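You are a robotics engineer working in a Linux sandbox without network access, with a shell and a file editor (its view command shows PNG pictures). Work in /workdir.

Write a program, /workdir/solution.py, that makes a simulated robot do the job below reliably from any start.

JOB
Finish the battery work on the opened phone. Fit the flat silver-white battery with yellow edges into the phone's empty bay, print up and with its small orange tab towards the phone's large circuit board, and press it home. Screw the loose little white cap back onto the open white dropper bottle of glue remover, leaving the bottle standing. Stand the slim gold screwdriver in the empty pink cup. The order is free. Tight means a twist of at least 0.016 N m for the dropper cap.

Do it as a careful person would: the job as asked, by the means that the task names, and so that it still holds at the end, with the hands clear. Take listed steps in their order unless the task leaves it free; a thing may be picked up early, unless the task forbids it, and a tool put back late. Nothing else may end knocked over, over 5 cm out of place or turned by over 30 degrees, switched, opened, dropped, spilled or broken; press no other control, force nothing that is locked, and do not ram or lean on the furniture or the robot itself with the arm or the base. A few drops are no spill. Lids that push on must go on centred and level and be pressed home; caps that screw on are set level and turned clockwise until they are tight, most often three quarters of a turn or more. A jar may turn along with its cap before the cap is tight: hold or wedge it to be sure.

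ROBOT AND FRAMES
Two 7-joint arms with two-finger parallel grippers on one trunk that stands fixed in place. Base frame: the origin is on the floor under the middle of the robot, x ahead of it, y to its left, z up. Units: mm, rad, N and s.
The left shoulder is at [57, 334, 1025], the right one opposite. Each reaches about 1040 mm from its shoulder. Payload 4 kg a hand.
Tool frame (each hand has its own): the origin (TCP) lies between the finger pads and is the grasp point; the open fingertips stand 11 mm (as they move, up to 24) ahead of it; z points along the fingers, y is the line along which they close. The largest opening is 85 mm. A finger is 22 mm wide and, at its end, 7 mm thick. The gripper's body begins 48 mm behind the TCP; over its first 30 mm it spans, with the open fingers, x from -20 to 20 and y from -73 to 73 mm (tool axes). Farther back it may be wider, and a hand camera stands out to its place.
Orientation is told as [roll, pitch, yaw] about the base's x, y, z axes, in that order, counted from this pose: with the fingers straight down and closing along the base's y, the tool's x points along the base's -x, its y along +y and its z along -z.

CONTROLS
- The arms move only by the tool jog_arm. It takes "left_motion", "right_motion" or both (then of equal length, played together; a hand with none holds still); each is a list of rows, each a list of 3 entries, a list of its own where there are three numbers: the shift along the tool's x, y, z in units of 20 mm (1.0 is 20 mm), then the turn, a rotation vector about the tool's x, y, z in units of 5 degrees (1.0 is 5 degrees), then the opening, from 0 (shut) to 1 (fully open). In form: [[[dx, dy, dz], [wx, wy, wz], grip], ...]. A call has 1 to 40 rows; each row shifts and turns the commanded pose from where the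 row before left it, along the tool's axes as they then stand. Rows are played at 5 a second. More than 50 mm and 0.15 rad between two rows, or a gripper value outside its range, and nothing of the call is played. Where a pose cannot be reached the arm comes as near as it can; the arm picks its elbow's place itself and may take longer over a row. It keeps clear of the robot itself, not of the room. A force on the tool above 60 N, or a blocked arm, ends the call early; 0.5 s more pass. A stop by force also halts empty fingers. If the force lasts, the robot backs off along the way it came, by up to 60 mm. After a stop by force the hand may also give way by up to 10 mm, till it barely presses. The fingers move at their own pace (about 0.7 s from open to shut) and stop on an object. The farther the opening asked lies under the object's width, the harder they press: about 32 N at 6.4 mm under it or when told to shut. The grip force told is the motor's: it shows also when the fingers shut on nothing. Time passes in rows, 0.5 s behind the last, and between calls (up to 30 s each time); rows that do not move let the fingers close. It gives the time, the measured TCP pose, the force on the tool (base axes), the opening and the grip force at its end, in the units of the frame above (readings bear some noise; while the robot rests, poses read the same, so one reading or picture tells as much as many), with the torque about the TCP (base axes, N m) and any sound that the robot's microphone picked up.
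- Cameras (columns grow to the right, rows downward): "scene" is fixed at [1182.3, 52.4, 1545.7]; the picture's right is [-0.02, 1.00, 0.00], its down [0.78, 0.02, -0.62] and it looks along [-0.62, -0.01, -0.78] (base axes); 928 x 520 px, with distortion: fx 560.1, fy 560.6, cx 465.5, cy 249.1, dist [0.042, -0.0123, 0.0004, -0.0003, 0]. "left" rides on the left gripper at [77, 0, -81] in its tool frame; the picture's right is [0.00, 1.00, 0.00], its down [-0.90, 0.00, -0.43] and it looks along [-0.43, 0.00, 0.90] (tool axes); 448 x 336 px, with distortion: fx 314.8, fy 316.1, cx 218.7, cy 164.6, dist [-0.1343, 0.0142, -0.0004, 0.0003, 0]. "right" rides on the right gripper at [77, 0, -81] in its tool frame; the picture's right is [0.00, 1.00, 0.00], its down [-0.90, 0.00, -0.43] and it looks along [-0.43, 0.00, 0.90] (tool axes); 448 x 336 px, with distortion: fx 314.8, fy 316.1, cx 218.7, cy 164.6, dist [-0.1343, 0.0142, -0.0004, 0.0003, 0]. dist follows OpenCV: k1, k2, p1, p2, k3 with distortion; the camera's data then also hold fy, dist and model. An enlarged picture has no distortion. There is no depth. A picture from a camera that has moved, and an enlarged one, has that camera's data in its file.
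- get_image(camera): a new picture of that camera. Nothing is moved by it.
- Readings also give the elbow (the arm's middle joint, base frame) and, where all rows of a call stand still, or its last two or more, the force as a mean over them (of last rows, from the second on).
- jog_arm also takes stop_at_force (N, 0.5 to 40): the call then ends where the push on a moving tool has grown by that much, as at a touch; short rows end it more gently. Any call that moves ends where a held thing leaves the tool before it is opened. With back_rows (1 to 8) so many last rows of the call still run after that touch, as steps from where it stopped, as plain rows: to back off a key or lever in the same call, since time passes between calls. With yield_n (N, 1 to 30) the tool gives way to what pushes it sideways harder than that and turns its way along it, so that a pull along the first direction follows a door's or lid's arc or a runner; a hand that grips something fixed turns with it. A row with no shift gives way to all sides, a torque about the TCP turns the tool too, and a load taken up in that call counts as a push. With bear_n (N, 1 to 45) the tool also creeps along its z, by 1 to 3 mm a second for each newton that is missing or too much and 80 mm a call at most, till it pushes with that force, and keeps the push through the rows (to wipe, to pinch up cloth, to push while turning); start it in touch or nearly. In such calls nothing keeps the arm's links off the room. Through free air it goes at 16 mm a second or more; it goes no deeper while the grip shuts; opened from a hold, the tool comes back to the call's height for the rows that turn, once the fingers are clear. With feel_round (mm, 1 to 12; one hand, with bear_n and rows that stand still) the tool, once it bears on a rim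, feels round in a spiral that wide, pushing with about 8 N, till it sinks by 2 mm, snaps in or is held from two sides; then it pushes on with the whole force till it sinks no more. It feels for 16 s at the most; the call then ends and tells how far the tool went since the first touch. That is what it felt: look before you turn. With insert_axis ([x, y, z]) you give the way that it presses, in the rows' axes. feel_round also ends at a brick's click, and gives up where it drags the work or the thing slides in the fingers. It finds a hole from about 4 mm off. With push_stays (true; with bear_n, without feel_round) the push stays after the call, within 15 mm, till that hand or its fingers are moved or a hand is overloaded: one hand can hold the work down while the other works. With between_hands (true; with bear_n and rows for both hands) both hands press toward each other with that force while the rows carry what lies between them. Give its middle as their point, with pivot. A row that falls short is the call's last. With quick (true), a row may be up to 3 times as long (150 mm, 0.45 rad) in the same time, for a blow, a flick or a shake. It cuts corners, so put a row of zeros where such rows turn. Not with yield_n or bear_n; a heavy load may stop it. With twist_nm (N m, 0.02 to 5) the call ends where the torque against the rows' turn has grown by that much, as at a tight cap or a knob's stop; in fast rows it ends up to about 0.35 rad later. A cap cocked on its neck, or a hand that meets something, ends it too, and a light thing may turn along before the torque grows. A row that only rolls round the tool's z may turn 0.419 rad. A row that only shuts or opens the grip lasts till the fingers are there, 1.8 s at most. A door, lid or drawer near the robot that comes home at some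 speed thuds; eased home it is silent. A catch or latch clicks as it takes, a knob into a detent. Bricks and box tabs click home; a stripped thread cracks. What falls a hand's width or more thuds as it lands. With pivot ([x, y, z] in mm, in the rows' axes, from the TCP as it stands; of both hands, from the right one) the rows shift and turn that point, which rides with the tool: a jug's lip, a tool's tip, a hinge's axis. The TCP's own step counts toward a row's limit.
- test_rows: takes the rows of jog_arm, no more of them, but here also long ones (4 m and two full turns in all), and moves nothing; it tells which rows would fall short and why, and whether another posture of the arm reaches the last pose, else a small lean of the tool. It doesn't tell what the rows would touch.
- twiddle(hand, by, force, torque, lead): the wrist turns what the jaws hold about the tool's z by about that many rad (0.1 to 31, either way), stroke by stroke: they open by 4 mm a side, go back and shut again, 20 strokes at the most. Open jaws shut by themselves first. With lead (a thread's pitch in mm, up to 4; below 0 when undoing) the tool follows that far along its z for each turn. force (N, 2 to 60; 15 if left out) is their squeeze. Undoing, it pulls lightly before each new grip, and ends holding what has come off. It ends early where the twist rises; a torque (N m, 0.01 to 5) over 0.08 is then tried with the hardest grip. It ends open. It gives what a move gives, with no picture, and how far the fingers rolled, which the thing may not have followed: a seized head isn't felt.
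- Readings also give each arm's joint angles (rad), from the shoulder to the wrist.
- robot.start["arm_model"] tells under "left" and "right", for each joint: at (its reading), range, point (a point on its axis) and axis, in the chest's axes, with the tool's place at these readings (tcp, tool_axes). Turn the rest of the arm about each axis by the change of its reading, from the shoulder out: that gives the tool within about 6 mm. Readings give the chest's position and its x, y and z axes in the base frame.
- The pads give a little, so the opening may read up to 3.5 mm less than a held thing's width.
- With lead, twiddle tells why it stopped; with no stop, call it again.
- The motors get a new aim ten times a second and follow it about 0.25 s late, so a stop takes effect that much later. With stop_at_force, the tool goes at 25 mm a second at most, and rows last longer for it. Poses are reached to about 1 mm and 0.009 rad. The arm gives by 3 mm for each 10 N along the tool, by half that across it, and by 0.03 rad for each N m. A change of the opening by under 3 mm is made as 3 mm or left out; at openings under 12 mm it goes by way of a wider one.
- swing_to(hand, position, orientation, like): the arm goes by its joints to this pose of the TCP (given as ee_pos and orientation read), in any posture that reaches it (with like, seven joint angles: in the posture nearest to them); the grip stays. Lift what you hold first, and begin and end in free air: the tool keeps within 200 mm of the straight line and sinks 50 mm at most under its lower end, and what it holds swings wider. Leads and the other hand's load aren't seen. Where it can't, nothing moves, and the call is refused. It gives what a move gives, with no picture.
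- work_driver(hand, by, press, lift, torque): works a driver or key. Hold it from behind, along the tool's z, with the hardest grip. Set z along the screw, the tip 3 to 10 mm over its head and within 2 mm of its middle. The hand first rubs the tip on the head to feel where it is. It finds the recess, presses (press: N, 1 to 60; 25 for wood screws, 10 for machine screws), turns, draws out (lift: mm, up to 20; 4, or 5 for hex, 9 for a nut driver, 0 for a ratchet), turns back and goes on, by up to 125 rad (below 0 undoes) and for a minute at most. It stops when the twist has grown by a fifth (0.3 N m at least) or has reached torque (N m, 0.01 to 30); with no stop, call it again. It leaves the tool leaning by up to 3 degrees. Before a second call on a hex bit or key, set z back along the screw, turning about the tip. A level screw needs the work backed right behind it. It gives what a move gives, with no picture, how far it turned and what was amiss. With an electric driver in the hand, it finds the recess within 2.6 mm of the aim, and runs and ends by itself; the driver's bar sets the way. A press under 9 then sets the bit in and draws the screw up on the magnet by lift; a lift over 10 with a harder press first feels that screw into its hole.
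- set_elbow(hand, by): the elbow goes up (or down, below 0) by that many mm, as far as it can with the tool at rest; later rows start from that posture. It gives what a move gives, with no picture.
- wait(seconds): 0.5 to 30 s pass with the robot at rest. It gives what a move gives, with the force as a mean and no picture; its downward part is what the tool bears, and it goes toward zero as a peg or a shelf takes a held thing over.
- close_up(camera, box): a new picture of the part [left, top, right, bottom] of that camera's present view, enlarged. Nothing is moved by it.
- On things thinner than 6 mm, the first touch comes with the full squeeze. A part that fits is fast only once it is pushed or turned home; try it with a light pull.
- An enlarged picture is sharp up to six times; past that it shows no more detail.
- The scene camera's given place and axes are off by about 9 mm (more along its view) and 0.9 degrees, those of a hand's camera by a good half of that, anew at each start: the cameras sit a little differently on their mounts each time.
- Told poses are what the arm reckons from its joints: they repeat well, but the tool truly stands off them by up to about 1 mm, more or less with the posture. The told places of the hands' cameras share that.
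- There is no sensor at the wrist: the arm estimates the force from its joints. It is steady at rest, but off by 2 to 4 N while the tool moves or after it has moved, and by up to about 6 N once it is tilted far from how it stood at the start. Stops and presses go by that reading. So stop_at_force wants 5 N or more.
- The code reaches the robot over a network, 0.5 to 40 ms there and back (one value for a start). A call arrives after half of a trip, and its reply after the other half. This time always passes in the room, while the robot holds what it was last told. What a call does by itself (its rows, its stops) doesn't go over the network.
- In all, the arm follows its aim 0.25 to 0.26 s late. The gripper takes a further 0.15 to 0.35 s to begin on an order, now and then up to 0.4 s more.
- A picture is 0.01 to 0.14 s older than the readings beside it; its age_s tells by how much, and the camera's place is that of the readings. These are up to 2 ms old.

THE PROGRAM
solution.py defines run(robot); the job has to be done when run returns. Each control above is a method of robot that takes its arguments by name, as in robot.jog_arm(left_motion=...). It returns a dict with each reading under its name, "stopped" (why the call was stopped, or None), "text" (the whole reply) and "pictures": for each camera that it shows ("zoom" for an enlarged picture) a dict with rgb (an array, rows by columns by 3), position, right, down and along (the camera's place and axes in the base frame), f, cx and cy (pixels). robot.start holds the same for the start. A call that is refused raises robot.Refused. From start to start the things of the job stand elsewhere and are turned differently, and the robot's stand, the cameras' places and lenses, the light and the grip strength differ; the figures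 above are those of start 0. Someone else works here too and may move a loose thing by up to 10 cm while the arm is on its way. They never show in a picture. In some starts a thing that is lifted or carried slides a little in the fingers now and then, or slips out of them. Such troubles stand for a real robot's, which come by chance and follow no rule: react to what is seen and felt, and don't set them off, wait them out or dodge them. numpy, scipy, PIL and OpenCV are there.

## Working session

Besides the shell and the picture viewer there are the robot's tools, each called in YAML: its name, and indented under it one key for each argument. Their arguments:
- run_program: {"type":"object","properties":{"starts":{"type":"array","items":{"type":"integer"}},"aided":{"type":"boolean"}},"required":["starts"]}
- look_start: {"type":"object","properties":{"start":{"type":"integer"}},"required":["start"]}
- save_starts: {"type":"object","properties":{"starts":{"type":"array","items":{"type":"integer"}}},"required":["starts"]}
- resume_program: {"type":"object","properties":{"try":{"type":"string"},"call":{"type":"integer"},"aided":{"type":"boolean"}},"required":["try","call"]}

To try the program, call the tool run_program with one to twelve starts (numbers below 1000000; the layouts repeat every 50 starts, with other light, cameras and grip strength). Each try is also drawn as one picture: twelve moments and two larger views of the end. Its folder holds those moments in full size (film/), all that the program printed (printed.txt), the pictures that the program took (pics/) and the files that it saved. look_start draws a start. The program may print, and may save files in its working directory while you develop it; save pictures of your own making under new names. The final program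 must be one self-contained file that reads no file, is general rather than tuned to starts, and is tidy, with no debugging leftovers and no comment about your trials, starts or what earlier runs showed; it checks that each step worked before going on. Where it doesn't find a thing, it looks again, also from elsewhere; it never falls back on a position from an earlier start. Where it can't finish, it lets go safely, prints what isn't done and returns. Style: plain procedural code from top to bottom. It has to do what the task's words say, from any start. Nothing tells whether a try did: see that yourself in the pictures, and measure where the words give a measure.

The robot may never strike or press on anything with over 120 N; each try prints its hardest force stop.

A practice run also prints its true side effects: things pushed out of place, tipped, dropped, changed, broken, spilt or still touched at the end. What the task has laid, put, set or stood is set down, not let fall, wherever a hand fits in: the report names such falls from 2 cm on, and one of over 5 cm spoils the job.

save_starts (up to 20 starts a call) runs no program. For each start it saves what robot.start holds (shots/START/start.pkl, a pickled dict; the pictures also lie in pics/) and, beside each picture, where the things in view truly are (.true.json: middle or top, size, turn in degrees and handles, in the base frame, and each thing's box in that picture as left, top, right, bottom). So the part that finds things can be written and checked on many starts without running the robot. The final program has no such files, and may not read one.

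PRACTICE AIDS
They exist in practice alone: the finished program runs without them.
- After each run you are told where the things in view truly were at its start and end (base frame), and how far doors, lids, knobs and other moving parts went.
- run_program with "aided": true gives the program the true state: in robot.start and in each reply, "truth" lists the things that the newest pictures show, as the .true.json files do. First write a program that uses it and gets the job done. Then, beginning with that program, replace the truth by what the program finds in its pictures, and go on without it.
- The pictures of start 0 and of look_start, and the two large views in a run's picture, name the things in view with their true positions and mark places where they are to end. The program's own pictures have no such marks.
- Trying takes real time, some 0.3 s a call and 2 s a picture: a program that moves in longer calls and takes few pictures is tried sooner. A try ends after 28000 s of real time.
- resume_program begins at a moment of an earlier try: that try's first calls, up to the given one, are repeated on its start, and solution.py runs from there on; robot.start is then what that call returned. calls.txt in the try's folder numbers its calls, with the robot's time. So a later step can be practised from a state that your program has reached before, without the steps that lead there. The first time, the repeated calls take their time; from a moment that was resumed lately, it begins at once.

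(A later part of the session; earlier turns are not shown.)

```bash
cd /workdir && cat src/d_*.py src/e_*.py src/f_*.py
```

```text
# ---------------------------------------------------------------- what the things look like
# A thing is told by its edges. Each row of an edge table holds a point, the edge's direction, a way across
# the edge, and whether that way is sure to lead to the brighter side (1) or may lead to either (0).

def lightness(rgb):
    return np.log(rgb.mean(2) + 150)


def warmth(rgb):
    return np.log((rgb[..., :2].mean(2) + 25) / (rgb[..., 2] + 25))


def blueness(rgb):
    return np.log((rgb[..., 2] + 25) / (rgb[..., 0] + 25))


def pinkness(rgb):
    return np.log((rgb[..., 0] + 25) / (rgb[..., 1] + 25))


def edge_rows(points, directions, across, sure):
    points = np.asarray(points, float).reshape(-1, 3)
    return np.c_[points, np.broadcast_to(directions, points.shape), np.broadcast_to(across, points.shape),
                 np.broadcast_to(sure, len(points))]


def patch_edges(x0, x1, y0, y1, z, bright, spacing):
    """The outline of a level rectangle that is brighter (1) or darker (-1) than what lies around it."""
    corners = np.array([(x0, y0, z), (x1, y0, z), (x1, y1, z), (x0, y1, z)], float)
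    sides = []
    for a, b in zip(corners, np.roll(corners, -1, axis=0)):
        count = max(2, round(norm(b - a) / spacing))
        shares = 0.05 + 0.9 * (np.arange(count) + 0.5) / count
        sides.append(edge_rows(a + np.outer(shares, b - a), unit(b - a), bright * np.cross(UP, unit(b - a)), 1))
    return np.vstack(sides)


def spun(pair, angles):
    """A (radius, height) pair turned about the z axis."""
    return np.stack(np.broadcast_arrays(pair[0] * np.cos(angles), pair[0] * np.sin(angles), pair[1]), -1)


def hole_edges(middle, radius, spacing):
    """The outline of a level disc that is darker than what lies around it."""
    angles = np.linspace(0, 2 * np.pi, int(2 * np.pi * radius / spacing), endpoint=False)
    return edge_rows(middle + spun((radius, 0), angles), spun((1, 0), angles + np.pi / 2), spun((1, 0), angles), 1)


def turned_edges(profile, eye, up, spacing, shaded):
    """The edges that a solid of revolution shows to the eye.

    A shaded solid is plain white: faces are the brighter the more they look up, and its outline may be darker or
    brighter than what is behind it. Any other solid stands out by its colour and shows its outline alone.
    """
    profile = np.array([(0, profile[0][1]), *profile, (0, profile[-1][1])], float)
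    runs = np.diff(profile, axis=0)
    lengths = np.linalg.norm(runs, axis=1)
    normals = runs[:, ::-1] * [1, -1] / lengths[:, None]
    rows = []
    for k in range(1, len(runs)):
        angles = np.linspace(0, 2 * np.pi, max(8, int(2 * np.pi * profile[k, 0] / spacing)), endpoint=False)
        points, rounds = spun(profile[k], angles), spun((1, 0), angles + np.pi / 2)
        lower, upper = spun(normals[k - 1], angles), spun(normals[k], angles)
        shows = [((eye - points) * normal).sum(1) > 0 for normal in (lower, upper)]
        rows.append(edge_rows(points, rounds, -(lower + upper), not shaded)[shows[0] != shows[1]])
        if shaded:
            step = (upper - lower) @ up
            onward = spun(runs[k] / lengths[k], angles) * np.sign(step)[:, None]
            rows.append(edge_rows(points, rounds, onward, 1)[shows[0] & shows[1] & (np.abs(step) > 0.2)])
    for start, run, length, normal in zip(profile, runs, lengths, normals):
        count = round(length / spacing)
        for radius, height in (start + run * (i + 0.5) / count for i in range(count if abs(normal[0]) > 0.1 else 0)):
            cosine = (normal[0] * radius - normal[1] * (eye[2] - height)) / (normal[0] * norm(eye[:2]) + 1e-9)
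            if abs(cosine) < 1:
                angles = math.atan2(eye[1], eye[0]) + math.acos(cosine) * np.array([-1, 1])
                rows.append(edge_rows(spun((radius, height), angles), spun(run / length, angles), -spun(normal, angles), not shaded))
    rows = np.vstack(rows)
    ways = (eye - rows[:, :3]) / np.linalg.norm(eye - rows[:, :3], axis=1, keepdims=True)
    path = rows[:, None, :3] + ways[:, None] * np.arange(1.0, 60.0)[:, None]
    radii = np.interp(path[..., 2], profile[1:-1, 1], profile[1:-1, 0], left=0, right=0)
    return rows[~(np.linalg.norm(path[..., :2], axis=-1) < radii - 0.15).any(1)]


# ---------------------------------------------------------------- finding edges in pictures

def edges_in_picture(view, edges, p, R):
    """Where the edges lie in the picture, and the unit steps that lead across them there."""
    points = edges[:, :3] @ R.T + p
    pixels = project(view, points)
    along = project(view, points + 0.1 * edges[:, 3:6] @ R.T) - pixels
    across = along[:, ::-1] * [-1, 1] / (np.linalg.norm(along, axis=1, keepdims=True) + 1e-9)
    towards = project(view, points + 0.1 * edges[:, 6:9] @ R.T) - pixels
    return pixels, across * np.where((towards * across).sum(1, keepdims=True) < 0, -1, 1)


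def edges_of(kind, view, p, R, spacing):
    return kind["edges"](R.T @ (view["position"] - p), R[2], spacing)


def edge_fields(view, kind, blur):
    """At each pixel the direction in which the image brightens, and that direction's double angle."""
    image = cv2.GaussianBlur(kind["channel"](view["rgb"]), (0, 0), blur)
    gx, gy = (cv2.Sobel(image, cv2.CV_32F, dx, 1 - dx) / 8 * blur * 2.5 for dx in (1, 0))
    power = gx * gx + gy * gy + kind["contrast"] ** 2
    fields = np.dstack([gx / np.sqrt(power), gy / np.sqrt(power), (gx * gx - gy * gy) / power, 2 * gx * gy / power])
    return fields * cv2.erode(view["free"], np.ones((5, 5), np.uint8))[..., None]


def field_weights(edges, across):
    (nx, ny), sure = across.T, edges[:, 9]
    return np.float32([sure * nx, sure * ny, (1 - sure) * (nx * nx - ny * ny), (1 - sure) * 2 * nx * ny]).T


def agreement(view, kind, p, R):
    """How well the picture shows the thing at this pose: 1 at best, about 0 for anything else.

    Edges out of sight count against it, unless the kind allows for that share of them to be hidden.
    """
    edges = edges_of(kind, view, p, R, kind["spacing"] / 3)
    pixels, across = edges_in_picture(view, edges, p, R)
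    fields = edge_fields(view, kind, max(1.2, 0.25 * kind["grain"] * pixels_per_mm(view, p)))
    total = (sample(fields, pixels[None])[0] * field_weights(edges, across)).sum()
    return total / max(in_sight(view, pixels[None]).sum(), (1 - kind.get("hidden", 0.0)) * len(edges))


def scan(view, kind, middle, half, turns, count=1):
    """Slides the thing's edges over a level square, in each of the turns; gives the best (score, place, turn)s."""
    step = kind["grain"]
    fields = edge_fields(view, kind, max(0.8, 0.6 * step * pixels_per_mm(view, middle)))
    grid = plan_grid(middle, half, step)
    to_pixels = view["lens"] @ view["axes"].T
    scores = np.zeros((len(turns), *grid.shape[:2]), np.float32)
    for score, R in zip(scores, turns):
        edges = edges_of(kind, view, middle, R, kind["spacing"])
        for point, weights in zip(edges[:, :3], field_weights(edges, edges_in_picture(view, edges, middle, R)[1])):
            warp = to_pixels @ np.column_stack([(0, step, 0), (step, 0, 0), grid[0, 0] + R @ point - view["position"]])
            score += cv2.warpPerspective(fields, warp, score.shape, flags=cv2.INTER_NEAREST | cv2.WARP_INVERSE_MAP) @ weights
        score /= len(edges)
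    found, apart = [], min(5, len(grid) // 8)
    for _ in range(count):
        k, i, j = np.unravel_index(scores.argmax(), scores.shape)
        found.append((scores[k, i, j], grid[i, j], turns[k]))
        alike = [n for n, R in enumerate(turns) if angle_between(R, turns[k]) < 30]
        scores[alike, max(0, i - apart):i + apart + 1, max(0, j - apart):j + apart + 1] = -1
    return found


def nearest_edges(view, image, kind, p, R, reach):
    """Looks across each of the thing's edges for the step in the image; gives the points, their pixels and ways across."""
    edges = edges_of(kind, view, p, R, kind["spacing"] / 3)
    pixels, across = edges_in_picture(view, edges, p, R)
    span = reach * pixels_per_mm(view, p) + 2
    offsets = np.arange(-span, span + 0.01, 0.5)
    line = pixels[:, None] + offsets[:, None] * across[:, None]
    values = sample(image, line)
    steps, offsets = values[:, 8:] - values[:, :-8], offsets[4:-4]
    steps = np.where(edges[:, 9:] > 0, steps, np.abs(steps))
    peak = (steps * (1 - 0.5 * (offsets / offsets[0]) ** 2)).argmax(1)
    height = steps[np.arange(len(peak)), peak]
    weights = np.clip(steps - 0.6 * height[:, None], 0, None) * (np.abs(np.arange(len(offsets)) - peak[:, None]) < 7)
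    found_at = pixels + across * ((weights * offsets).sum(1) / (weights.sum(1) + 1e-9))[:, None]
    found = in_sight(view, line).all(1) & (height > kind["contrast"])
    return edges[found, :3], found_at[found], across[found]


def fit(views, kind, p, R, slack, reach):
    """Fits the thing's pose to its edges in the views.

    slack tells how far each of three shifts (mm, base axes) and three turns (degrees, the thing's axes) may be
    off. Gives the pose and how well the views agree with it.
    """
    images = [cv2.GaussianBlur(kind["channel"](view["rgb"]), (0, 0), 1.0) for view in views]
    slack, x = np.array(slack, float), np.zeros(6)

    def posed(x):
        return p + x[:3], R @ rot(np.radians(x[3:]))

    def gaps(x):
        place, turn = posed(x)
        return np.concatenate([((project(view, points @ turn.T + place) - pixels) * across).sum(1) / pixels_per_mm(view, p)
                               for view, (points, pixels, across) in zip(views, found)])

    fine = max(0.6, 1.5 / pixels_per_mm(views[0], p))
    for reach in np.geomspace(max(reach, fine), fine, 4):
        found = [nearest_edges(view, image, kind, *posed(x), reach) for view, image in zip(views, images)]
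        for _ in range(3):
            weights = 1 / (1 + (gaps(x) / (0.2 + reach / 4)) ** 2)
            x = bettered(lambda x: np.r_[gaps(x) * weights / 0.3, x / slack], x, slack)
    return *posed(x), np.mean([agreement(view, kind, *posed(x)) for view in views])


# ---------------------------------------------------------------- the things of the job
# Frames: the mat's is on its top face, the phone's in the middle of the bay's floor with x towards the main board,
# the battery's in the middle of its label with x towards the tab. The turned things have z along their axis, from
# their foot, or from the middle of its skirt for the fallen cap; the screwdriver's runs from its middle towards the tip.

MAT_HALF, MAT_THICKNESS = np.array([96.0, 163.0]), 3.0
BATTERY_WIDTH, BATTERY_THICKNESS = 62.5, 4.2
CAP = [(6.6, 0), (6.6, 9), (2.75, 9), (1.1, 21)]
BOTTLE = [(11.4, 0), (11.4, 28), (5.5, 34), (5.5, 38)]
CUP = [(20.5, 0), (25.6, 61)]
DRIVER_HANDLE = [(6.0, -53), (5.4, -50), (4.0, -47.5), (4.8, -44), (4.8, -19), (4.0, -8), (4.8, 10), (4.7, 20), (3.7, 29), (1.7, 36.5)]
DRIVER_TIP = 53.0


def finger_edges(eye, up, spacing):
    """The pale strips on the camera's side of the fully open fingers, in the tool frame."""
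    along = np.outer(np.arange(-24.5, 6, spacing / 2), UP)
    across = np.outer(np.linspace(45.3, 48.6, 6), [0, 1, 0])
    return np.vstack([rows for side in (-1, 1) for rows in (
        edge_rows(along + [11, side * 44.3, 0], UP, [0, side, 0], 1), edge_rows(along + [11, side * 49.6, 0], UP, [0, -side, 0], 1),
        edge_rows(side * across + [11, 0, -26.2], [0, 1, 0], UP, 1), edge_rows(side * across + [11, 0, 8.5], [0, 1, 0], UP, 0))])


def mat_edges(eye, up, spacing):
    return patch_edges(-MAT_HALF[0], MAT_HALF[0], -MAT_HALF[1], MAT_HALF[1], -0.5, 1, spacing)


def board_edges(eye, up, spacing):
    """The small board, and the shields, chips and lens of the main board."""
    return np.vstack([patch_edges(-64.4, -50.5, -24, 24, 1.2, -1, spacing), patch_edges(52.9, 73.3, -25.2, -6.3, 2.8, 1, spacing),
                      patch_edges(54.2, 78.6, -3.4, 6.6, 3.3, 1, spacing), patch_edges(61.2, 69.2, -2.6, 4.3, 3.3, -1, spacing / 2),
                      patch_edges(79.2, 87, -19.5, -11.6, 2.8, -1, spacing / 2), hole_edges((82.3, 21.7, 3.3), 2.9, spacing / 2.2)])


def phone_edges(eye, up, spacing):
    return np.vstack([patch_edges(-43.7, 43.7, -7.9, 7.9, 0, -1, spacing), board_edges(eye, up, spacing)])


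def battery_edges(eye, up, spacing):
    return np.vstack([patch_edges(39.0, 41.5, -30.5, 30.5, 0, 1, spacing), patch_edges(-41.5, -38.5, -30.5, 30.5, 0, 1, spacing),
                      patch_edges(45, 53.5, 15.5, 22.5, -1.5, 1, spacing)])


def cap_edges(eye, up, spacing):
    return turned_edges(CAP, eye, up, spacing, True)


def fallen_cap_edges(eye, up, spacing):
    return turned_edges(np.subtract(CAP, (0, 4.5)), eye, up, spacing, True)


def bottle_edges(eye, up, spacing):
    return turned_edges(BOTTLE, eye, up, spacing, True)


def closed_bottle_edges(eye, up, spacing):
    return turned_edges([*BOTTLE, *np.add(CAP, (0, 38.5))], eye, up, spacing, True)


def shoulder_edges(eye, up, spacing):
    """The edges of the bottle that tell its height when it wears the cap."""
    edges = bottle_edges(eye, up, spacing)
    return edges[(edges[:, 2] > 2) & (edges[:, 2] < np.where(edges[:, 9] > 0, 30, 27))]


def cup_edges(eye, up, spacing):
    return np.vstack([turned_edges(CUP, eye, up, spacing, False), hole_edges(CUP[-1][1] * UP, 23.0, spacing)])


def driver_edges(eye, up, spacing):
    return turned_edges(DRIVER_HANDLE, eye, up, spacing, False)


def held_driver_edges(eye, up, spacing):
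    """The edges of the screwdriver that show below the fingers."""
    edges = driver_edges(eye, up, spacing)
    return edges[edges[:, 2] > -15]


UPRIGHT = [np.eye(3)]
LYING_FLAT = [yawed(heading) for heading in range(0, 360, 5)]
ON_ITS_CAMERA_BUMP = [turn @ rot([0, math.radians(-3.7), 0]) for turn in LYING_FLAT]
ON_ITS_SIDE = [turn @ rot([0, math.pi / 2, 0]) for turn in LYING_FLAT]

# contrast is the least step that counts as an edge, grain the step of a search, spacing that of the edge points and
# sure the least agreement that is believed. size and centre frame a close picture, tile is the width searched in
# one picture. At rest a thing has one of its turns and its origin is `rest` over the bench, give or take slack (see fit).
KINDS = {
    "fingers": dict(edges=finger_edges, channel=lightness, contrast=0.03, grain=1.0, spacing=8.0),
    "mat": dict(edges=mat_edges, channel=blueness, contrast=0.15, grain=3.0, spacing=30.0, hidden=0.6),
    "phone": dict(edges=phone_edges, channel=lightness, contrast=0.06, grain=2.5, spacing=10.0, sure=0.72,
                  size=170, centre=0, tile=210, turns=ON_ITS_CAMERA_BUMP, rest=6.5, slack=(5, 5, 3, 0.5, 5, 5)),
    "battery": dict(edges=battery_edges, channel=warmth, contrast=0.12, grain=2.0, spacing=9.0, sure=0.75,
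                    size=115, centre=0, tile=105, turns=LYING_FLAT, rest=BATTERY_THICKNESS, slack=(5, 5, 8, 8, 8, 5)),
    "cap": dict(edges=cap_edges, channel=lightness, contrast=0.015, grain=0.8, spacing=2.5, sure=0.47,
                size=32, centre=10, tile=105, turns=UPRIGHT, rest=0.0, slack=(3, 3, 0.05, 0.1, 0.1, 0.1)),
    "fallen cap": dict(edges=fallen_cap_edges, channel=lightness, contrast=0.015, grain=0.8, spacing=2.5, sure=0.45,
                       size=40, centre=0, tile=105, turns=ON_ITS_SIDE[::3], rest=6.6, slack=(3, 3, 0.3, 8, 0.5, 0.1)),
    "bottle": dict(edges=bottle_edges, channel=lightness, contrast=0.015, grain=1.0, spacing=3.0, sure=0.38,
                   size=52, centre=21, tile=105, turns=UPRIGHT, rest=0.0, slack=(3, 3, 0.05, 0.1, 0.1, 0.1)),
    "closed bottle": dict(edges=closed_bottle_edges, channel=lightness, contrast=0.015, grain=1.0, spacing=3.0, sure=0.45,
                          size=70, centre=30, tile=105, turns=UPRIGHT, rest=0.0, slack=(3, 3, 0.05, 0.1, 0.1, 0.1)),
    "cup": dict(edges=cup_edges, channel=pinkness, contrast=0.07, grain=2.0, spacing=9.0, sure=0.6,
                size=100, centre=32, tile=210, turns=UPRIGHT, rest=0.0, slack=(5, 5, 0.1, 0.1, 0.1, 0.1)),
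    "driver": dict(edges=driver_edges, channel=warmth, contrast=0.2, grain=2.0, spacing=6.0, sure=0.75,
                   size=120, centre=0, tile=210, turns=ON_ITS_SIDE, rest=4.8, slack=(5, 5, 0.3, 5, 0.5, 0.1)),
}

# ---------------------------------------------------------------- the hand camera's true place

def matched_spots(views, middle):
    """Rays to spots of the bench that show in several views, and which views show each spot."""
    pixels = [project(view, plan_grid(middle, 170, 0.6)).astype(np.float32) for view in views]
    plans = [sample(view["rgb"].mean(2), uv) for view, uv in zip(views, pixels)]
    usable = [cv2.erode(in_sight(view, uv).astype(np.uint8), np.ones((25, 25), np.uint8)) for view, uv in zip(views, pixels)]
    patch, reach = 11, 30
    edge = patch + reach
    corners = cv2.goodFeaturesToTrack(plans[0][edge:-edge, edge:-edge], 150, 0.02, 10, blockSize=7,
                                      mask=usable[0][edge:-edge, edge:-edge])[:, 0].astype(int) + edge
    rays = np.tile(UP, (len(corners), len(views), 1))
    seen = np.zeros((len(corners), len(views)))
    for k, (x, y) in enumerate(corners):
        template = plans[0][y - patch:y + patch + 1, x - patch:x + patch + 1]
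        for i, view in enumerate(views):
            match = cv2.matchTemplate(plans[i][y - edge:y + edge + 1, x - edge:x + edge + 1], template, cv2.TM_CCOEFF_NORMED)
            _, best, _, (a, b) = cv2.minMaxLoc(match)
            if best < 0.85 or min(a, b) == 0 or max(a, b) == 2 * reach or not usable[i][y + b - reach, x + a - reach]:
                continue
            fine = [(low - high) / (2 * (low + high - 2 * best) - 1e-9) if i else 0.0
                    for low, high in (match[b, [a - 1, a + 1]], match[[b - 1, b + 1], a])]
            spot = np.array([[[x + a - reach + fine[0], y + b - reach + fine[1]]]])
            rays[k, i], seen[k, i] = camera_rays(view, sample(pixels[i], spot))[0], 1.0
    return rays[seen.sum(1) >= 3], seen[seen.sum(1) >= 3]


def fingers_as_seen(views):
    """Where the open fingers' TCP shows in the camera's axes, or None if they can't be made out."""
    camera = ARMS["camera"]
    views = [dict(camera, rgb=view["rgb"]) for view in views]
    _, p, R = max((scan(views[0], KINDS["fingers"], z * UP, 18, [np.eye(3)])[0] for z in range(-15, 16, 2)),
                  key=lambda found: found[0])
    p, _, score = fit(views, KINDS["fingers"], p, R, [5, 5, 5, 1, 1, 1], 2.5)
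    return (p - camera["position"]) @ camera["axes"] if score > 0.4 else None


def fit_mount(views, middle):
    """Finds how the hand camera truly sits on its mount, so that its views of the bench and of the fingers agree."""
    rays, seen = matched_spots(views, middle)
    fingers = fingers_as_seen(views)
    axes, places = (np.array([view[key] for view in views]) for key in ("axes", "position"))

    def misses(x, weights):
        wobble = x[6:].reshape(-1, 6)
        eyes = places + axes @ x[3:6] + wobble[:, 3:]
        directions = np.einsum("nij,knj->kni", axes @ rot(wobble[:, :3]) @ rot(x[:3]), rays)
        across = np.eye(3) - directions[..., None] * directions[..., None, :]
        weighted = across * weights[..., None, None]
        spots = np.linalg.solve(weighted.sum(1) + 1e-9 * np.eye(3), np.einsum("knij,nj->ki", weighted, eyes)[..., None])
        sights = spots[:, None, :, 0] - eyes
        return np.einsum("knij,knj->kni", across, sights) / np.linalg.norm(sights, axis=-1, keepdims=True) * views[0]["lens"][0, 0]

    def errors(x):
        camera = remounted(ARMS["camera"], x[:6])
        off_fingers = np.zeros(3) if fingers is None else camera["position"] + camera["axes"] @ fingers
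        return np.r_[(misses(x, weights) * np.sqrt(weights)[..., None]).ravel() / 0.3, off_fingers / 0.15, x / slack]

    slack = np.r_[[0.01] * 3, [4.0, 4.0, 8.0], ([0.0007] * 3 + [0.3] * 3) * len(views)]
    x, weights = np.zeros(len(slack)), seen
    for scale in (8, 4, 2, 1, 0.6, 0.5, 0.5):
        x = bettered(errors, x, slack)
        for _ in range(3):
            weights = seen / (1 + (np.linalg.norm(misses(x, weights), axis=-1) / scale) ** 2) ** 2
    return x[:6]
```

```bash
cd /workdir && cat src/g_*.py src/h_*.py
```

```text
# ---------------------------------------------------------------- getting about the bench

BENCH_HEIGHT = 760.0
HEADROOM = 70.0
WORK_AREA = np.array([(-105.0, -200.0), (105.0, 295.0)])
READY = {"left": (np.array([600.0, 200.0, 1000.0]), lean(-10, 25)), "right": (np.array([560.0, -400.0, 1060.0]), lean(10, 25, -70))}
READY_JOINTS = {"left": [0.25, 0.35, 0.0, 1.68, 0.05, 0.68, -0.1], "right": [-0.25, 0.2, 0.0, 1.68, -0.23, 0.87, 1.76]}
OVERLOOK = np.array([650.0, 150.0, 1050.0]), lean(-25, 50)

# Equipment crowds the bench around the work area: x and y on the mat, heading, half sizes, height.
EQUIPMENT = [(262, -50, 0, (150, 180), 185), (262, 330, 0, (150, 200), 65), (29, 338, 5, (72, 48), 18), (-52, 319, 5, (11, 8), 18),
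             (-14, -332, -116, (77, 86), 165), (-84, -362, -110, (100, 25), 177), (-77, -255, 0, (14, 14), 90)]
# The room that a thing takes around and over its origin: half sizes, radius, height.
BULK = {"phone": [((88, 37), 0, 11)], "cap": [((0, 0), 7, 21)], "cup": [((0, 0), 26, 61)],
        "bottle": [((0, 0), 11.5, 32), ((0, 0), 7, 39)]}


def on_mat(x, y, z=0.0):
    p, R = THINGS["mat"]
    return p + R @ [x, y, z]


def floor_at(p):
    """The height of the mat, or of the table where the place is beside the mat."""
    middle, R = THINGS["mat"]
    return middle[2] - MAT_THICKNESS * (np.abs((p - middle) @ R)[:2] > MAT_HALF).any()


def blocks_of(name):
    p, R = THINGS[name]
    return [(p, heading_of(R[:, 0]), half_sizes, radius, p[2] + height) for half_sizes, radius, height in BULK.get(name, [])]


def obstacles(*but):
    """Blocks for the equipment and for the things as they were last seen."""
    middle, R = THINGS["mat"]
    blocks = [(on_mat(x, y), heading_of(R[:, 0]) + heading, half_sizes, 0, middle[2] + height)
              for x, y, heading, half_sizes, height in EQUIPMENT]
    return blocks + [block for name in THINGS if name not in but for block in blocks_of(name)]


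def room_at(poses, opening, blocks):
    points = hand_points(opening)
    return min(clearance(points @ R.T + p, blocks) for p, R in poses)


def roomiest(hand, choices, opening, blocks, enough):
    """Of several lists of poses that are all in reach, the first that leaves enough room, or else the most."""
    best, most = None, 0.0
    for poses in choices:
        room = room_at(poses, opening, blocks) if all(reachable(hand, *pose) for pose in poses) else 0.0
        if room > most:
            best, most = poses, room
        if room >= enough:
            break
    return best


def travel(robot, hand, p, R, step=25.0, about=(0.0, 0.0, 0.0)):
    """Goes to a pose, in an arch if the straight way would come too near to something."""
    start, blocks = tool_pose(hand), obstacles()
    needed = min(15.0, room_at([start, (p, R)], width(hand), blocks) - 2)
    for rise in (0, 30, 60, 100, 150):
        way = poses_through([start, (start[0] + rise * UP, start[1]), (p + rise * UP, R)], step=step, about=about)
        if room_at(way, width(hand), blocks) > needed:
            break
    if rise:
        follow(robot, hand, way)
        if not move(robot, hand, *way[-1], step):
            return False
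    return move(robot, hand, p, R, step, about)


def set_down(robot, hand, p, R):
    """Sets what the hand still holds down on the bench, which it meets with the tool at about this pose; False if it can't."""
    over = at_height(p, max(tool_pose(hand)[0][2], p[2] + 12))
    if not (holding(hand) and travel(robot, hand, over, R, 12) and move(robot, hand, p + 6 * UP, R, 8)):
        return False
    feel(robot, hand, -UP, 6)
    return True


def back_off(robot, hand):
    """Lets go, lifts the hand clear of the work and opens it."""
    if holding(hand):
        set_fingers(robot, hand, min(width(hand) + 10, FULL_OPENING))
    shift(robot, hand, 55 * UP, 12, 1)
    set_fingers(robot, hand, FULL_OPENING)


def swing_home(robot, hand):
    """Swings the hand through free air to its ready pose, with the arm's joints far from their limits."""
    p, R = READY[hand]
    orientation = Rotation.from_matrix(R @ FINGERS_DOWN).as_euler("xyz").tolist()
    try:
        keep(robot.swing_to(hand=hand, position=p.tolist(), orientation=orientation, like=READY_JOINTS[hand]))
    except robot.Refused:
        move(robot, hand, p, R)


def go_home(robot, hand):
    travel(robot, hand, *READY[hand])
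    swing_home(robot, hand)


def approach(robot, p, R, spare=35.0):
    """Takes the empty left hand to a pose; afresh from its ready pose if a joint would have too little left to roll there."""
    arrived = travel(robot, "left", p, R)
    if arrived and np.degrees(np.abs(ARMS["reading"]["left_joint angles"][2::2])).max() < 180 - spare:
        return True
    go_home(robot, "left")
    return travel(robot, "left", p, R)


def face(robot, at, distance, aside=0.0, tilt=45.0, roll=0.0):
    """Points the hand camera at a place; it keeps farther off for room and leans more for reach where it has to."""
    blocks = obstacles() + [(at, 0, (1000, 1000), 0, on_mat(0, 0, HEADROOM - 15)[2])]
    for R in (lean(outward("left", at) + aside, steeper, roll) for steeper in np.arange(tilt, 81, 3)):
        camera = hand_camera(np.zeros(3), R)
        for p in (at - farther * camera["axes"][:, 2] - camera["position"] for farther in distance + np.arange(0, 300, 10)):
            if room_at([(p, R)], width("left"), blocks) > 15:
                break
        if reachable("left", p, R):
            return approach(robot, p, R, 0)
    return False


# ---------------------------------------------------------------- finding the things

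# Views for finding the camera's true place: x and y on the mat, distance, aside, tilt, roll.
SURVEY = [(-20, 65, 260, 10, 35, 0), (-20, 175, 220, 25, 45, 0), (-30, 95, 190, 0, 25, 45), (-20, -15, 220, -20, 40, 0),
          (-20, 85, 200, 0, 65, 0), (-20, 125, 300, -5, 45, -45), (0, 20, 360, 10, 40, 0)]
# Sides to look at a thing from: aside, tilt.
SIDES = [(0, 52), (-25, 60), (25, 60)]


def mat_in(view):
    """The middle of the largest patch of the mat's blue, or None."""
    red, green, blue = (cv2.GaussianBlur(view["rgb"], (0, 0), 1) + 10).transpose(2, 0, 1)
    mask = (blue > 1.5 * red) & (green > 1.3 * red) & (green > 0.5 * blue) & (green < 0.9 * blue) & (blue > 80)
    mask = cv2.morphologyEx(mask.astype(np.uint8), cv2.MORPH_OPEN, np.ones((3, 3), np.uint8))
    if mask.sum() < 500:
        return None
    _, labels, stats, _ = cv2.connectedComponentsWithStats(cv2.morphologyEx(mask, cv2.MORPH_CLOSE, np.ones((9, 9), np.uint8)))
    areas = stats[1:, cv2.CC_STAT_AREA]
    rows, columns = np.nonzero(np.isin(labels, 1 + np.flatnonzero(areas > 0.15 * areas.max())) & (mask > 0))
    middle = cv2.minAreaRect(on_plane(view, np.c_[columns, rows], BENCH_HEIGHT)[:, :2].astype(np.float32))[0]
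    return at_height(middle, BENCH_HEIGHT)


def survey(robot, camera):
    """Finds the mat, at first roughly with that camera, and how the hand camera sits on its mount; False if that fails."""
    move(robot, "left", *OVERLOOK)
    middle = mat_in(photograph(robot, camera))
    if middle is None:
        return False
    THINGS["mat"] = middle, np.eye(3)
    view, (p, R) = photograph(robot, "left"), tool_pose("left")
    ARMS["camera"], ARMS["mount"] = dict(view, position=R.T @ (view["position"] - p), axes=R.T @ view["axes"]), np.zeros(6)
    views = []
    for x, y, *stance in SURVEY:
        face(robot, on_mat(x, y), *stance)
        views.append(look(robot))
    ARMS["mount"] = fit_mount(views, on_mat(*SURVEY[0][:2], 5))
    views = [remounted(view, ARMS["mount"]) for view in views]
    _, p, R = scan(views[-1], KINDS["mat"], middle, 60, [yawed(heading) for heading in range(-30, 31, 2)])[0]
    p, R, score = fit(views, KINDS["mat"], p, R, (10, 10, 10, 0.01, 0.01, 3), 8.0)
    THINGS["mat"] = p, yawed(heading_of(R[:, 0]))
    return score > 0.4


def resting(name, p):
    """The place at the height that a thing has when it rests there, on the bench or on the phone."""
    on_phone = name != "phone" and "phone" in THINGS and gap_to(p[None] - 100 * UP, blocks_of("phone")[0]) < 0
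    return at_height(p, (THINGS["phone"][0][2] + 4 if on_phone else floor_at(p)) + KINDS[name]["rest"])


def best_fit(view, kind, p, spread, turns):
    """The pose near a place that agrees best with the view, and that agreement."""
    fits = [fit([view], kind, q, R, kind["slack"], 2 * kind["grain"]) for _, q, R in scan(view, kind, p, spread, turns, 3)]
    return max(fits, key=lambda found: found[2])


def sight(robot, kind, p, turns, spread):
    """Looks closely for a kind of thing near a place; gives its pose, or None if it isn't there."""
    view = look(robot, p + kind["centre"] * turns[0][:, 2], kind["size"] + 2 * spread)
    p, R, score = best_fit(view, kind, p, spread, turns)
    return (p, R) if score > kind["sure"] else None


def still_there(robot, name, **changes):
    """Checks from where the camera stands that a thing is about where it was last seen, and notes its pose anew."""
    pose = sight(robot, dict(KINDS[name], hidden=0.5, **changes), THINGS[name][0], [THINGS[name][1]], 5)
    THINGS[name] = pose or THINGS[name]
    return pose is not None


def confirm(robot, name, p):
    """Notes a thing's pose if it shows at the same spot near this place from two sides."""
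    kind, poses = KINDS[name], []
    for aside, tilt in SIDES:
        face(robot, p + kind["centre"] * UP, max(200, 1.2 * kind["size"]), aside, tilt)
        pose = sight(robot, kind, resting(name, p), kind["turns"], 12 * kind["grain"])
        for earlier in poses if pose else []:
            if norm(flat(earlier[0] - pose[0])) < 3 and angle_between(earlier[1], pose[1]) < 8:
                THINGS[name] = earlier
                return True
        poses += [pose] if pose else []
        if aside and not poses:
            break
    return False


def tiles(pitch, margin):
    """Places that cover the work area and a margin around it."""
    xs, ys = (np.linspace(low + pitch / 2, high - pitch / 2, math.ceil((high - low) / pitch))
              for low, high in WORK_AREA.T + [-margin, margin])
    return [on_mat(x, y) for x in xs for y in ys]


def locate(robot, name):
    """Finds a thing: where it was last seen or tile by tile over the work area, and then again from other sides."""
    kind, first = KINDS[name], THINGS.get(name, tool_pose("left"))[0]
    if name in THINGS and confirm(robot, name, first):
        return True
    for (aside, tilt), margin in zip(SIDES, (0, 0, 70)):
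        for tile in (resting(name, p) for p in sorted(tiles(kind["tile"], margin), key=lambda p: norm(p - first))):
            face(robot, tile + kind["centre"] * UP, 130 + kind["tile"], aside, tilt)
            view = look(robot, tile + kind["centre"] * UP, kind["tile"] + kind["size"])
            p, _, score = best_fit(view, kind, tile, 0.6 * kind["tile"], kind["turns"])
            if score > 0.8 * kind["sure"] and confirm(robot, name, p):
                return True
    THINGS.pop(name, None)
    return False


# ---------------------------------------------------------------- the battery

SEAT = np.array([-1.5, -0.35, 5.5])
BATTERY_OPENING = 70.0
BOARDS = dict(KINDS["phone"], edges=board_edges, grain=2.0, spacing=8.0)


def seat(lift=0.0):
    """The battery's pose when it is home in the phone, or that much above."""
    p, R = THINGS["phone"]
    return p + R @ (SEAT + lift * UP), R


def seat_offset():
    """How far the battery lies beside its seat, and by how many degrees it is turned against it."""
    (p, R), (q, Q) = seat(), THINGS["battery"]
    return norm((R.T @ (q - p))[:2]), abs(heading_of(R.T @ Q[:, 0]))


def see_phone(robot, p):
    """Finds the phone near a place by its boards, and in the same picture the battery if that is close by."""
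    face(robot, p, 210, 0, 40)
    view = look(robot, p, 200)
    *phone, score = best_fit(view, BOARDS, resting("phone", p), 40, ON_ITS_CAMERA_BUMP)
    if score < 0.65:
        return False
    THINGS["phone"] = tuple(phone)
    *battery, score = best_fit(view, KINDS["battery"], THINGS["battery"][0], 4, [THINGS["battery"][1]])
    if score > KINDS["battery"]["sure"] and seat_offset()[0] < 40:
        THINGS["battery"] = tuple(battery)
    return True


def battery_grip(p, R, tilt, depth, opening):
    """The tool's pose with the finger heels across the middle of a battery, `depth` under its label."""
    turn = R @ lean(0, tilt)
    return p + R @ [1.5, 0, -depth] - turn @ finger_heel(opening), turn


def reach_for_battery(robot, opening, depth):
    """Looks at the battery once more and lowers the fingers until they touch, at about that depth under its label.

    Gives the hand's tilt and the depth of the touch, or None.
    """
    choices = [[battery_grip(*THINGS["battery"], tilt, depth, opening), battery_grip(*seat(), tilt, -50, opening)]
               for tilt in (36, 33, 30, *range(39, 70, 3))]
    way = roomiest("left", choices, opening, obstacles("phone"), 6)
    if way is None:
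        return None
    p, R = THINGS["battery"]
    tilt = slope_of(-R.T @ way[0][1])
    approach(robot, *battery_grip(p + R @ [-15, 0, 0], R, tilt, -55, opening))
    if not still_there(robot, "battery"):
        return None
    p, R = THINGS["battery"]
    ARMS["opening"]["left"] = opening
    if not (move(robot, "left", *battery_grip(p, R, tilt, -30, opening)) and
            settle(robot, "left", *battery_grip(p, R, tilt, depth - 7, opening))):
        return None
    return tilt, depth + feel(robot, "left", -R[:, 2], 7)


def pick_battery(robot):
    """Takes the battery by its long edges; gives its pose in the hand, or None."""
    touch = reach_for_battery(robot, BATTERY_OPENING, BATTERY_THICKNESS)
    if touch is None or touch[1] < 1.5:
        return None
    (p, R), (tilt, depth) = THINGS["battery"], touch
    settle(robot, "left", *battery_grip(p, R, tilt, min(depth - 0.6, 6), BATTERY_WIDTH))
    set_fingers(robot, "left", 52)
    place, _ = in_hand("left", p, R)
    return (place * [1, 0, 1], lean(0, tilt).T) if abs(width("left") - BATTERY_WIDTH) < 3 else None


def lay_battery(robot, held):
    """Carries the held battery over the bay, lines it up there by sight and lets it down; False if that fails."""
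    start, over = tool_pose("left"), carrying_to(*seat(13), held)
    lifted = at_height(start[0], max(over[0][2], start[0][2] + 8)), start[1]
    if not (move(robot, "left", *lifted, 8) and travel(robot, "left", *over, 12) and holding("left")):
        return False
    view = look(robot, seat(8)[0] + 35 * seat()[1][:, 0], 100)
    *phone, phone_score = fit([view], dict(BOARDS, hidden=0.6), *THINGS["phone"], (2, 2, 0.2, 0.1, 0.1, 0.5), 3.0)
    p, R = carried("left", held)
    *battery, battery_score = best_fit(view, dict(KINDS["battery"], hidden=0.6, slack=(3, 1, 0.3, 0.3, 0.5, 0.7)), p, 8, [R])
    if phone_score < 0.55 or battery_score < 0.6:
        return False
    THINGS["phone"], held = tuple(phone), in_hand("left", *battery)
    if not (settle(robot, "left", *carrying_to(*seat(8), held), within=0.3) and holding("left")):
        return False
    touch = 4.5 - feel(robot, "left", -seat()[1][:, 2], 3.5)
    settle(robot, "left", *carrying_to(*seat(np.clip(touch, 2, 4) + 1), held), within=0.3)
    set_fingers(robot, "left", BATTERY_WIDTH + 4.5)
    return True


def carry_battery(robot):
    """Moves the battery from where it lies into the bay, or else back."""
    held = pick_battery(robot)
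    if held:
        picked_at = tool_pose("left")
        if not lay_battery(robot, held):
            set_down(robot, "left", *picked_at)
        THINGS["battery"] = carried("left", held)


def slide_battery(robot):
    """Draws a battery that lies askew over the bay into it, with both fingers on its label."""
    touch = reach_for_battery(robot, 42.0, 0.0)
    if touch and touch[1] < 4:
        press = 4 * press_way("left", 0.3)
        shift(robot, "left", press, 4, 1)
        (p, R), (q, Q) = seat(), THINGS["battery"]
        held = in_hand("left", q, Q)
        goal = carrying_to(p + 2 * unit(p - q), R, held)
        follow(robot, "left", poses_between(tool_pose("left"), goal, 1.5, 1.0))
        for _ in range(3):
            shift(robot, "left", flat(goal[0] - tool_pose("left")[0]), 1.0)
        shift(robot, "left", -press, 4, 1)
        THINGS["battery"] = carried("left", held)


def press_battery(robot):
    """Presses on the battery's middle with the closed fingers, harder and harder until it snaps home."""
    touch = reach_for_battery(robot, 0.0, 0.0)
    way = tool_pose("left")[1].T @ unit(press_way("left", 0.1))
    for force in (10, 16, 22, 28, 34, 40) if touch and touch[1] < 4 else ():
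        if not follow(robot, "left", [], 10, bear_n=force, insert_axis=way.tolist(), push_stays=True) or "snap" in ARMS["heard"]:
            break


def fit_battery(robot):
    """Brings the battery into the bay and presses it home; after each step a new look tells what is left to do."""
    ARMS["heard"], steps = "", [None]
    for _ in range(14):
        if not (locate(robot, "battery") and
                (any(see_phone(robot, THINGS[name][0]) for name in ("phone", "battery") if name in THINGS) or locate(robot, "phone"))):
            return False
        beside, turned = seat_offset()
        if beside < 5 and turned < 5 and "snap" in ARMS["heard"]:
            return True
        if beside < (2.5 if steps[-1] is slide_battery else 1.4) and turned < 3 and steps[-1] is not press_battery:
            steps.append(press_battery)
        elif beside < 14 and turned < 20 and slide_battery not in steps[-2:]:
            steps.append(slide_battery)
        else:
            steps.append(carry_battery)
        steps[-1](robot)
        back_off(robot, "left")
    return False
```

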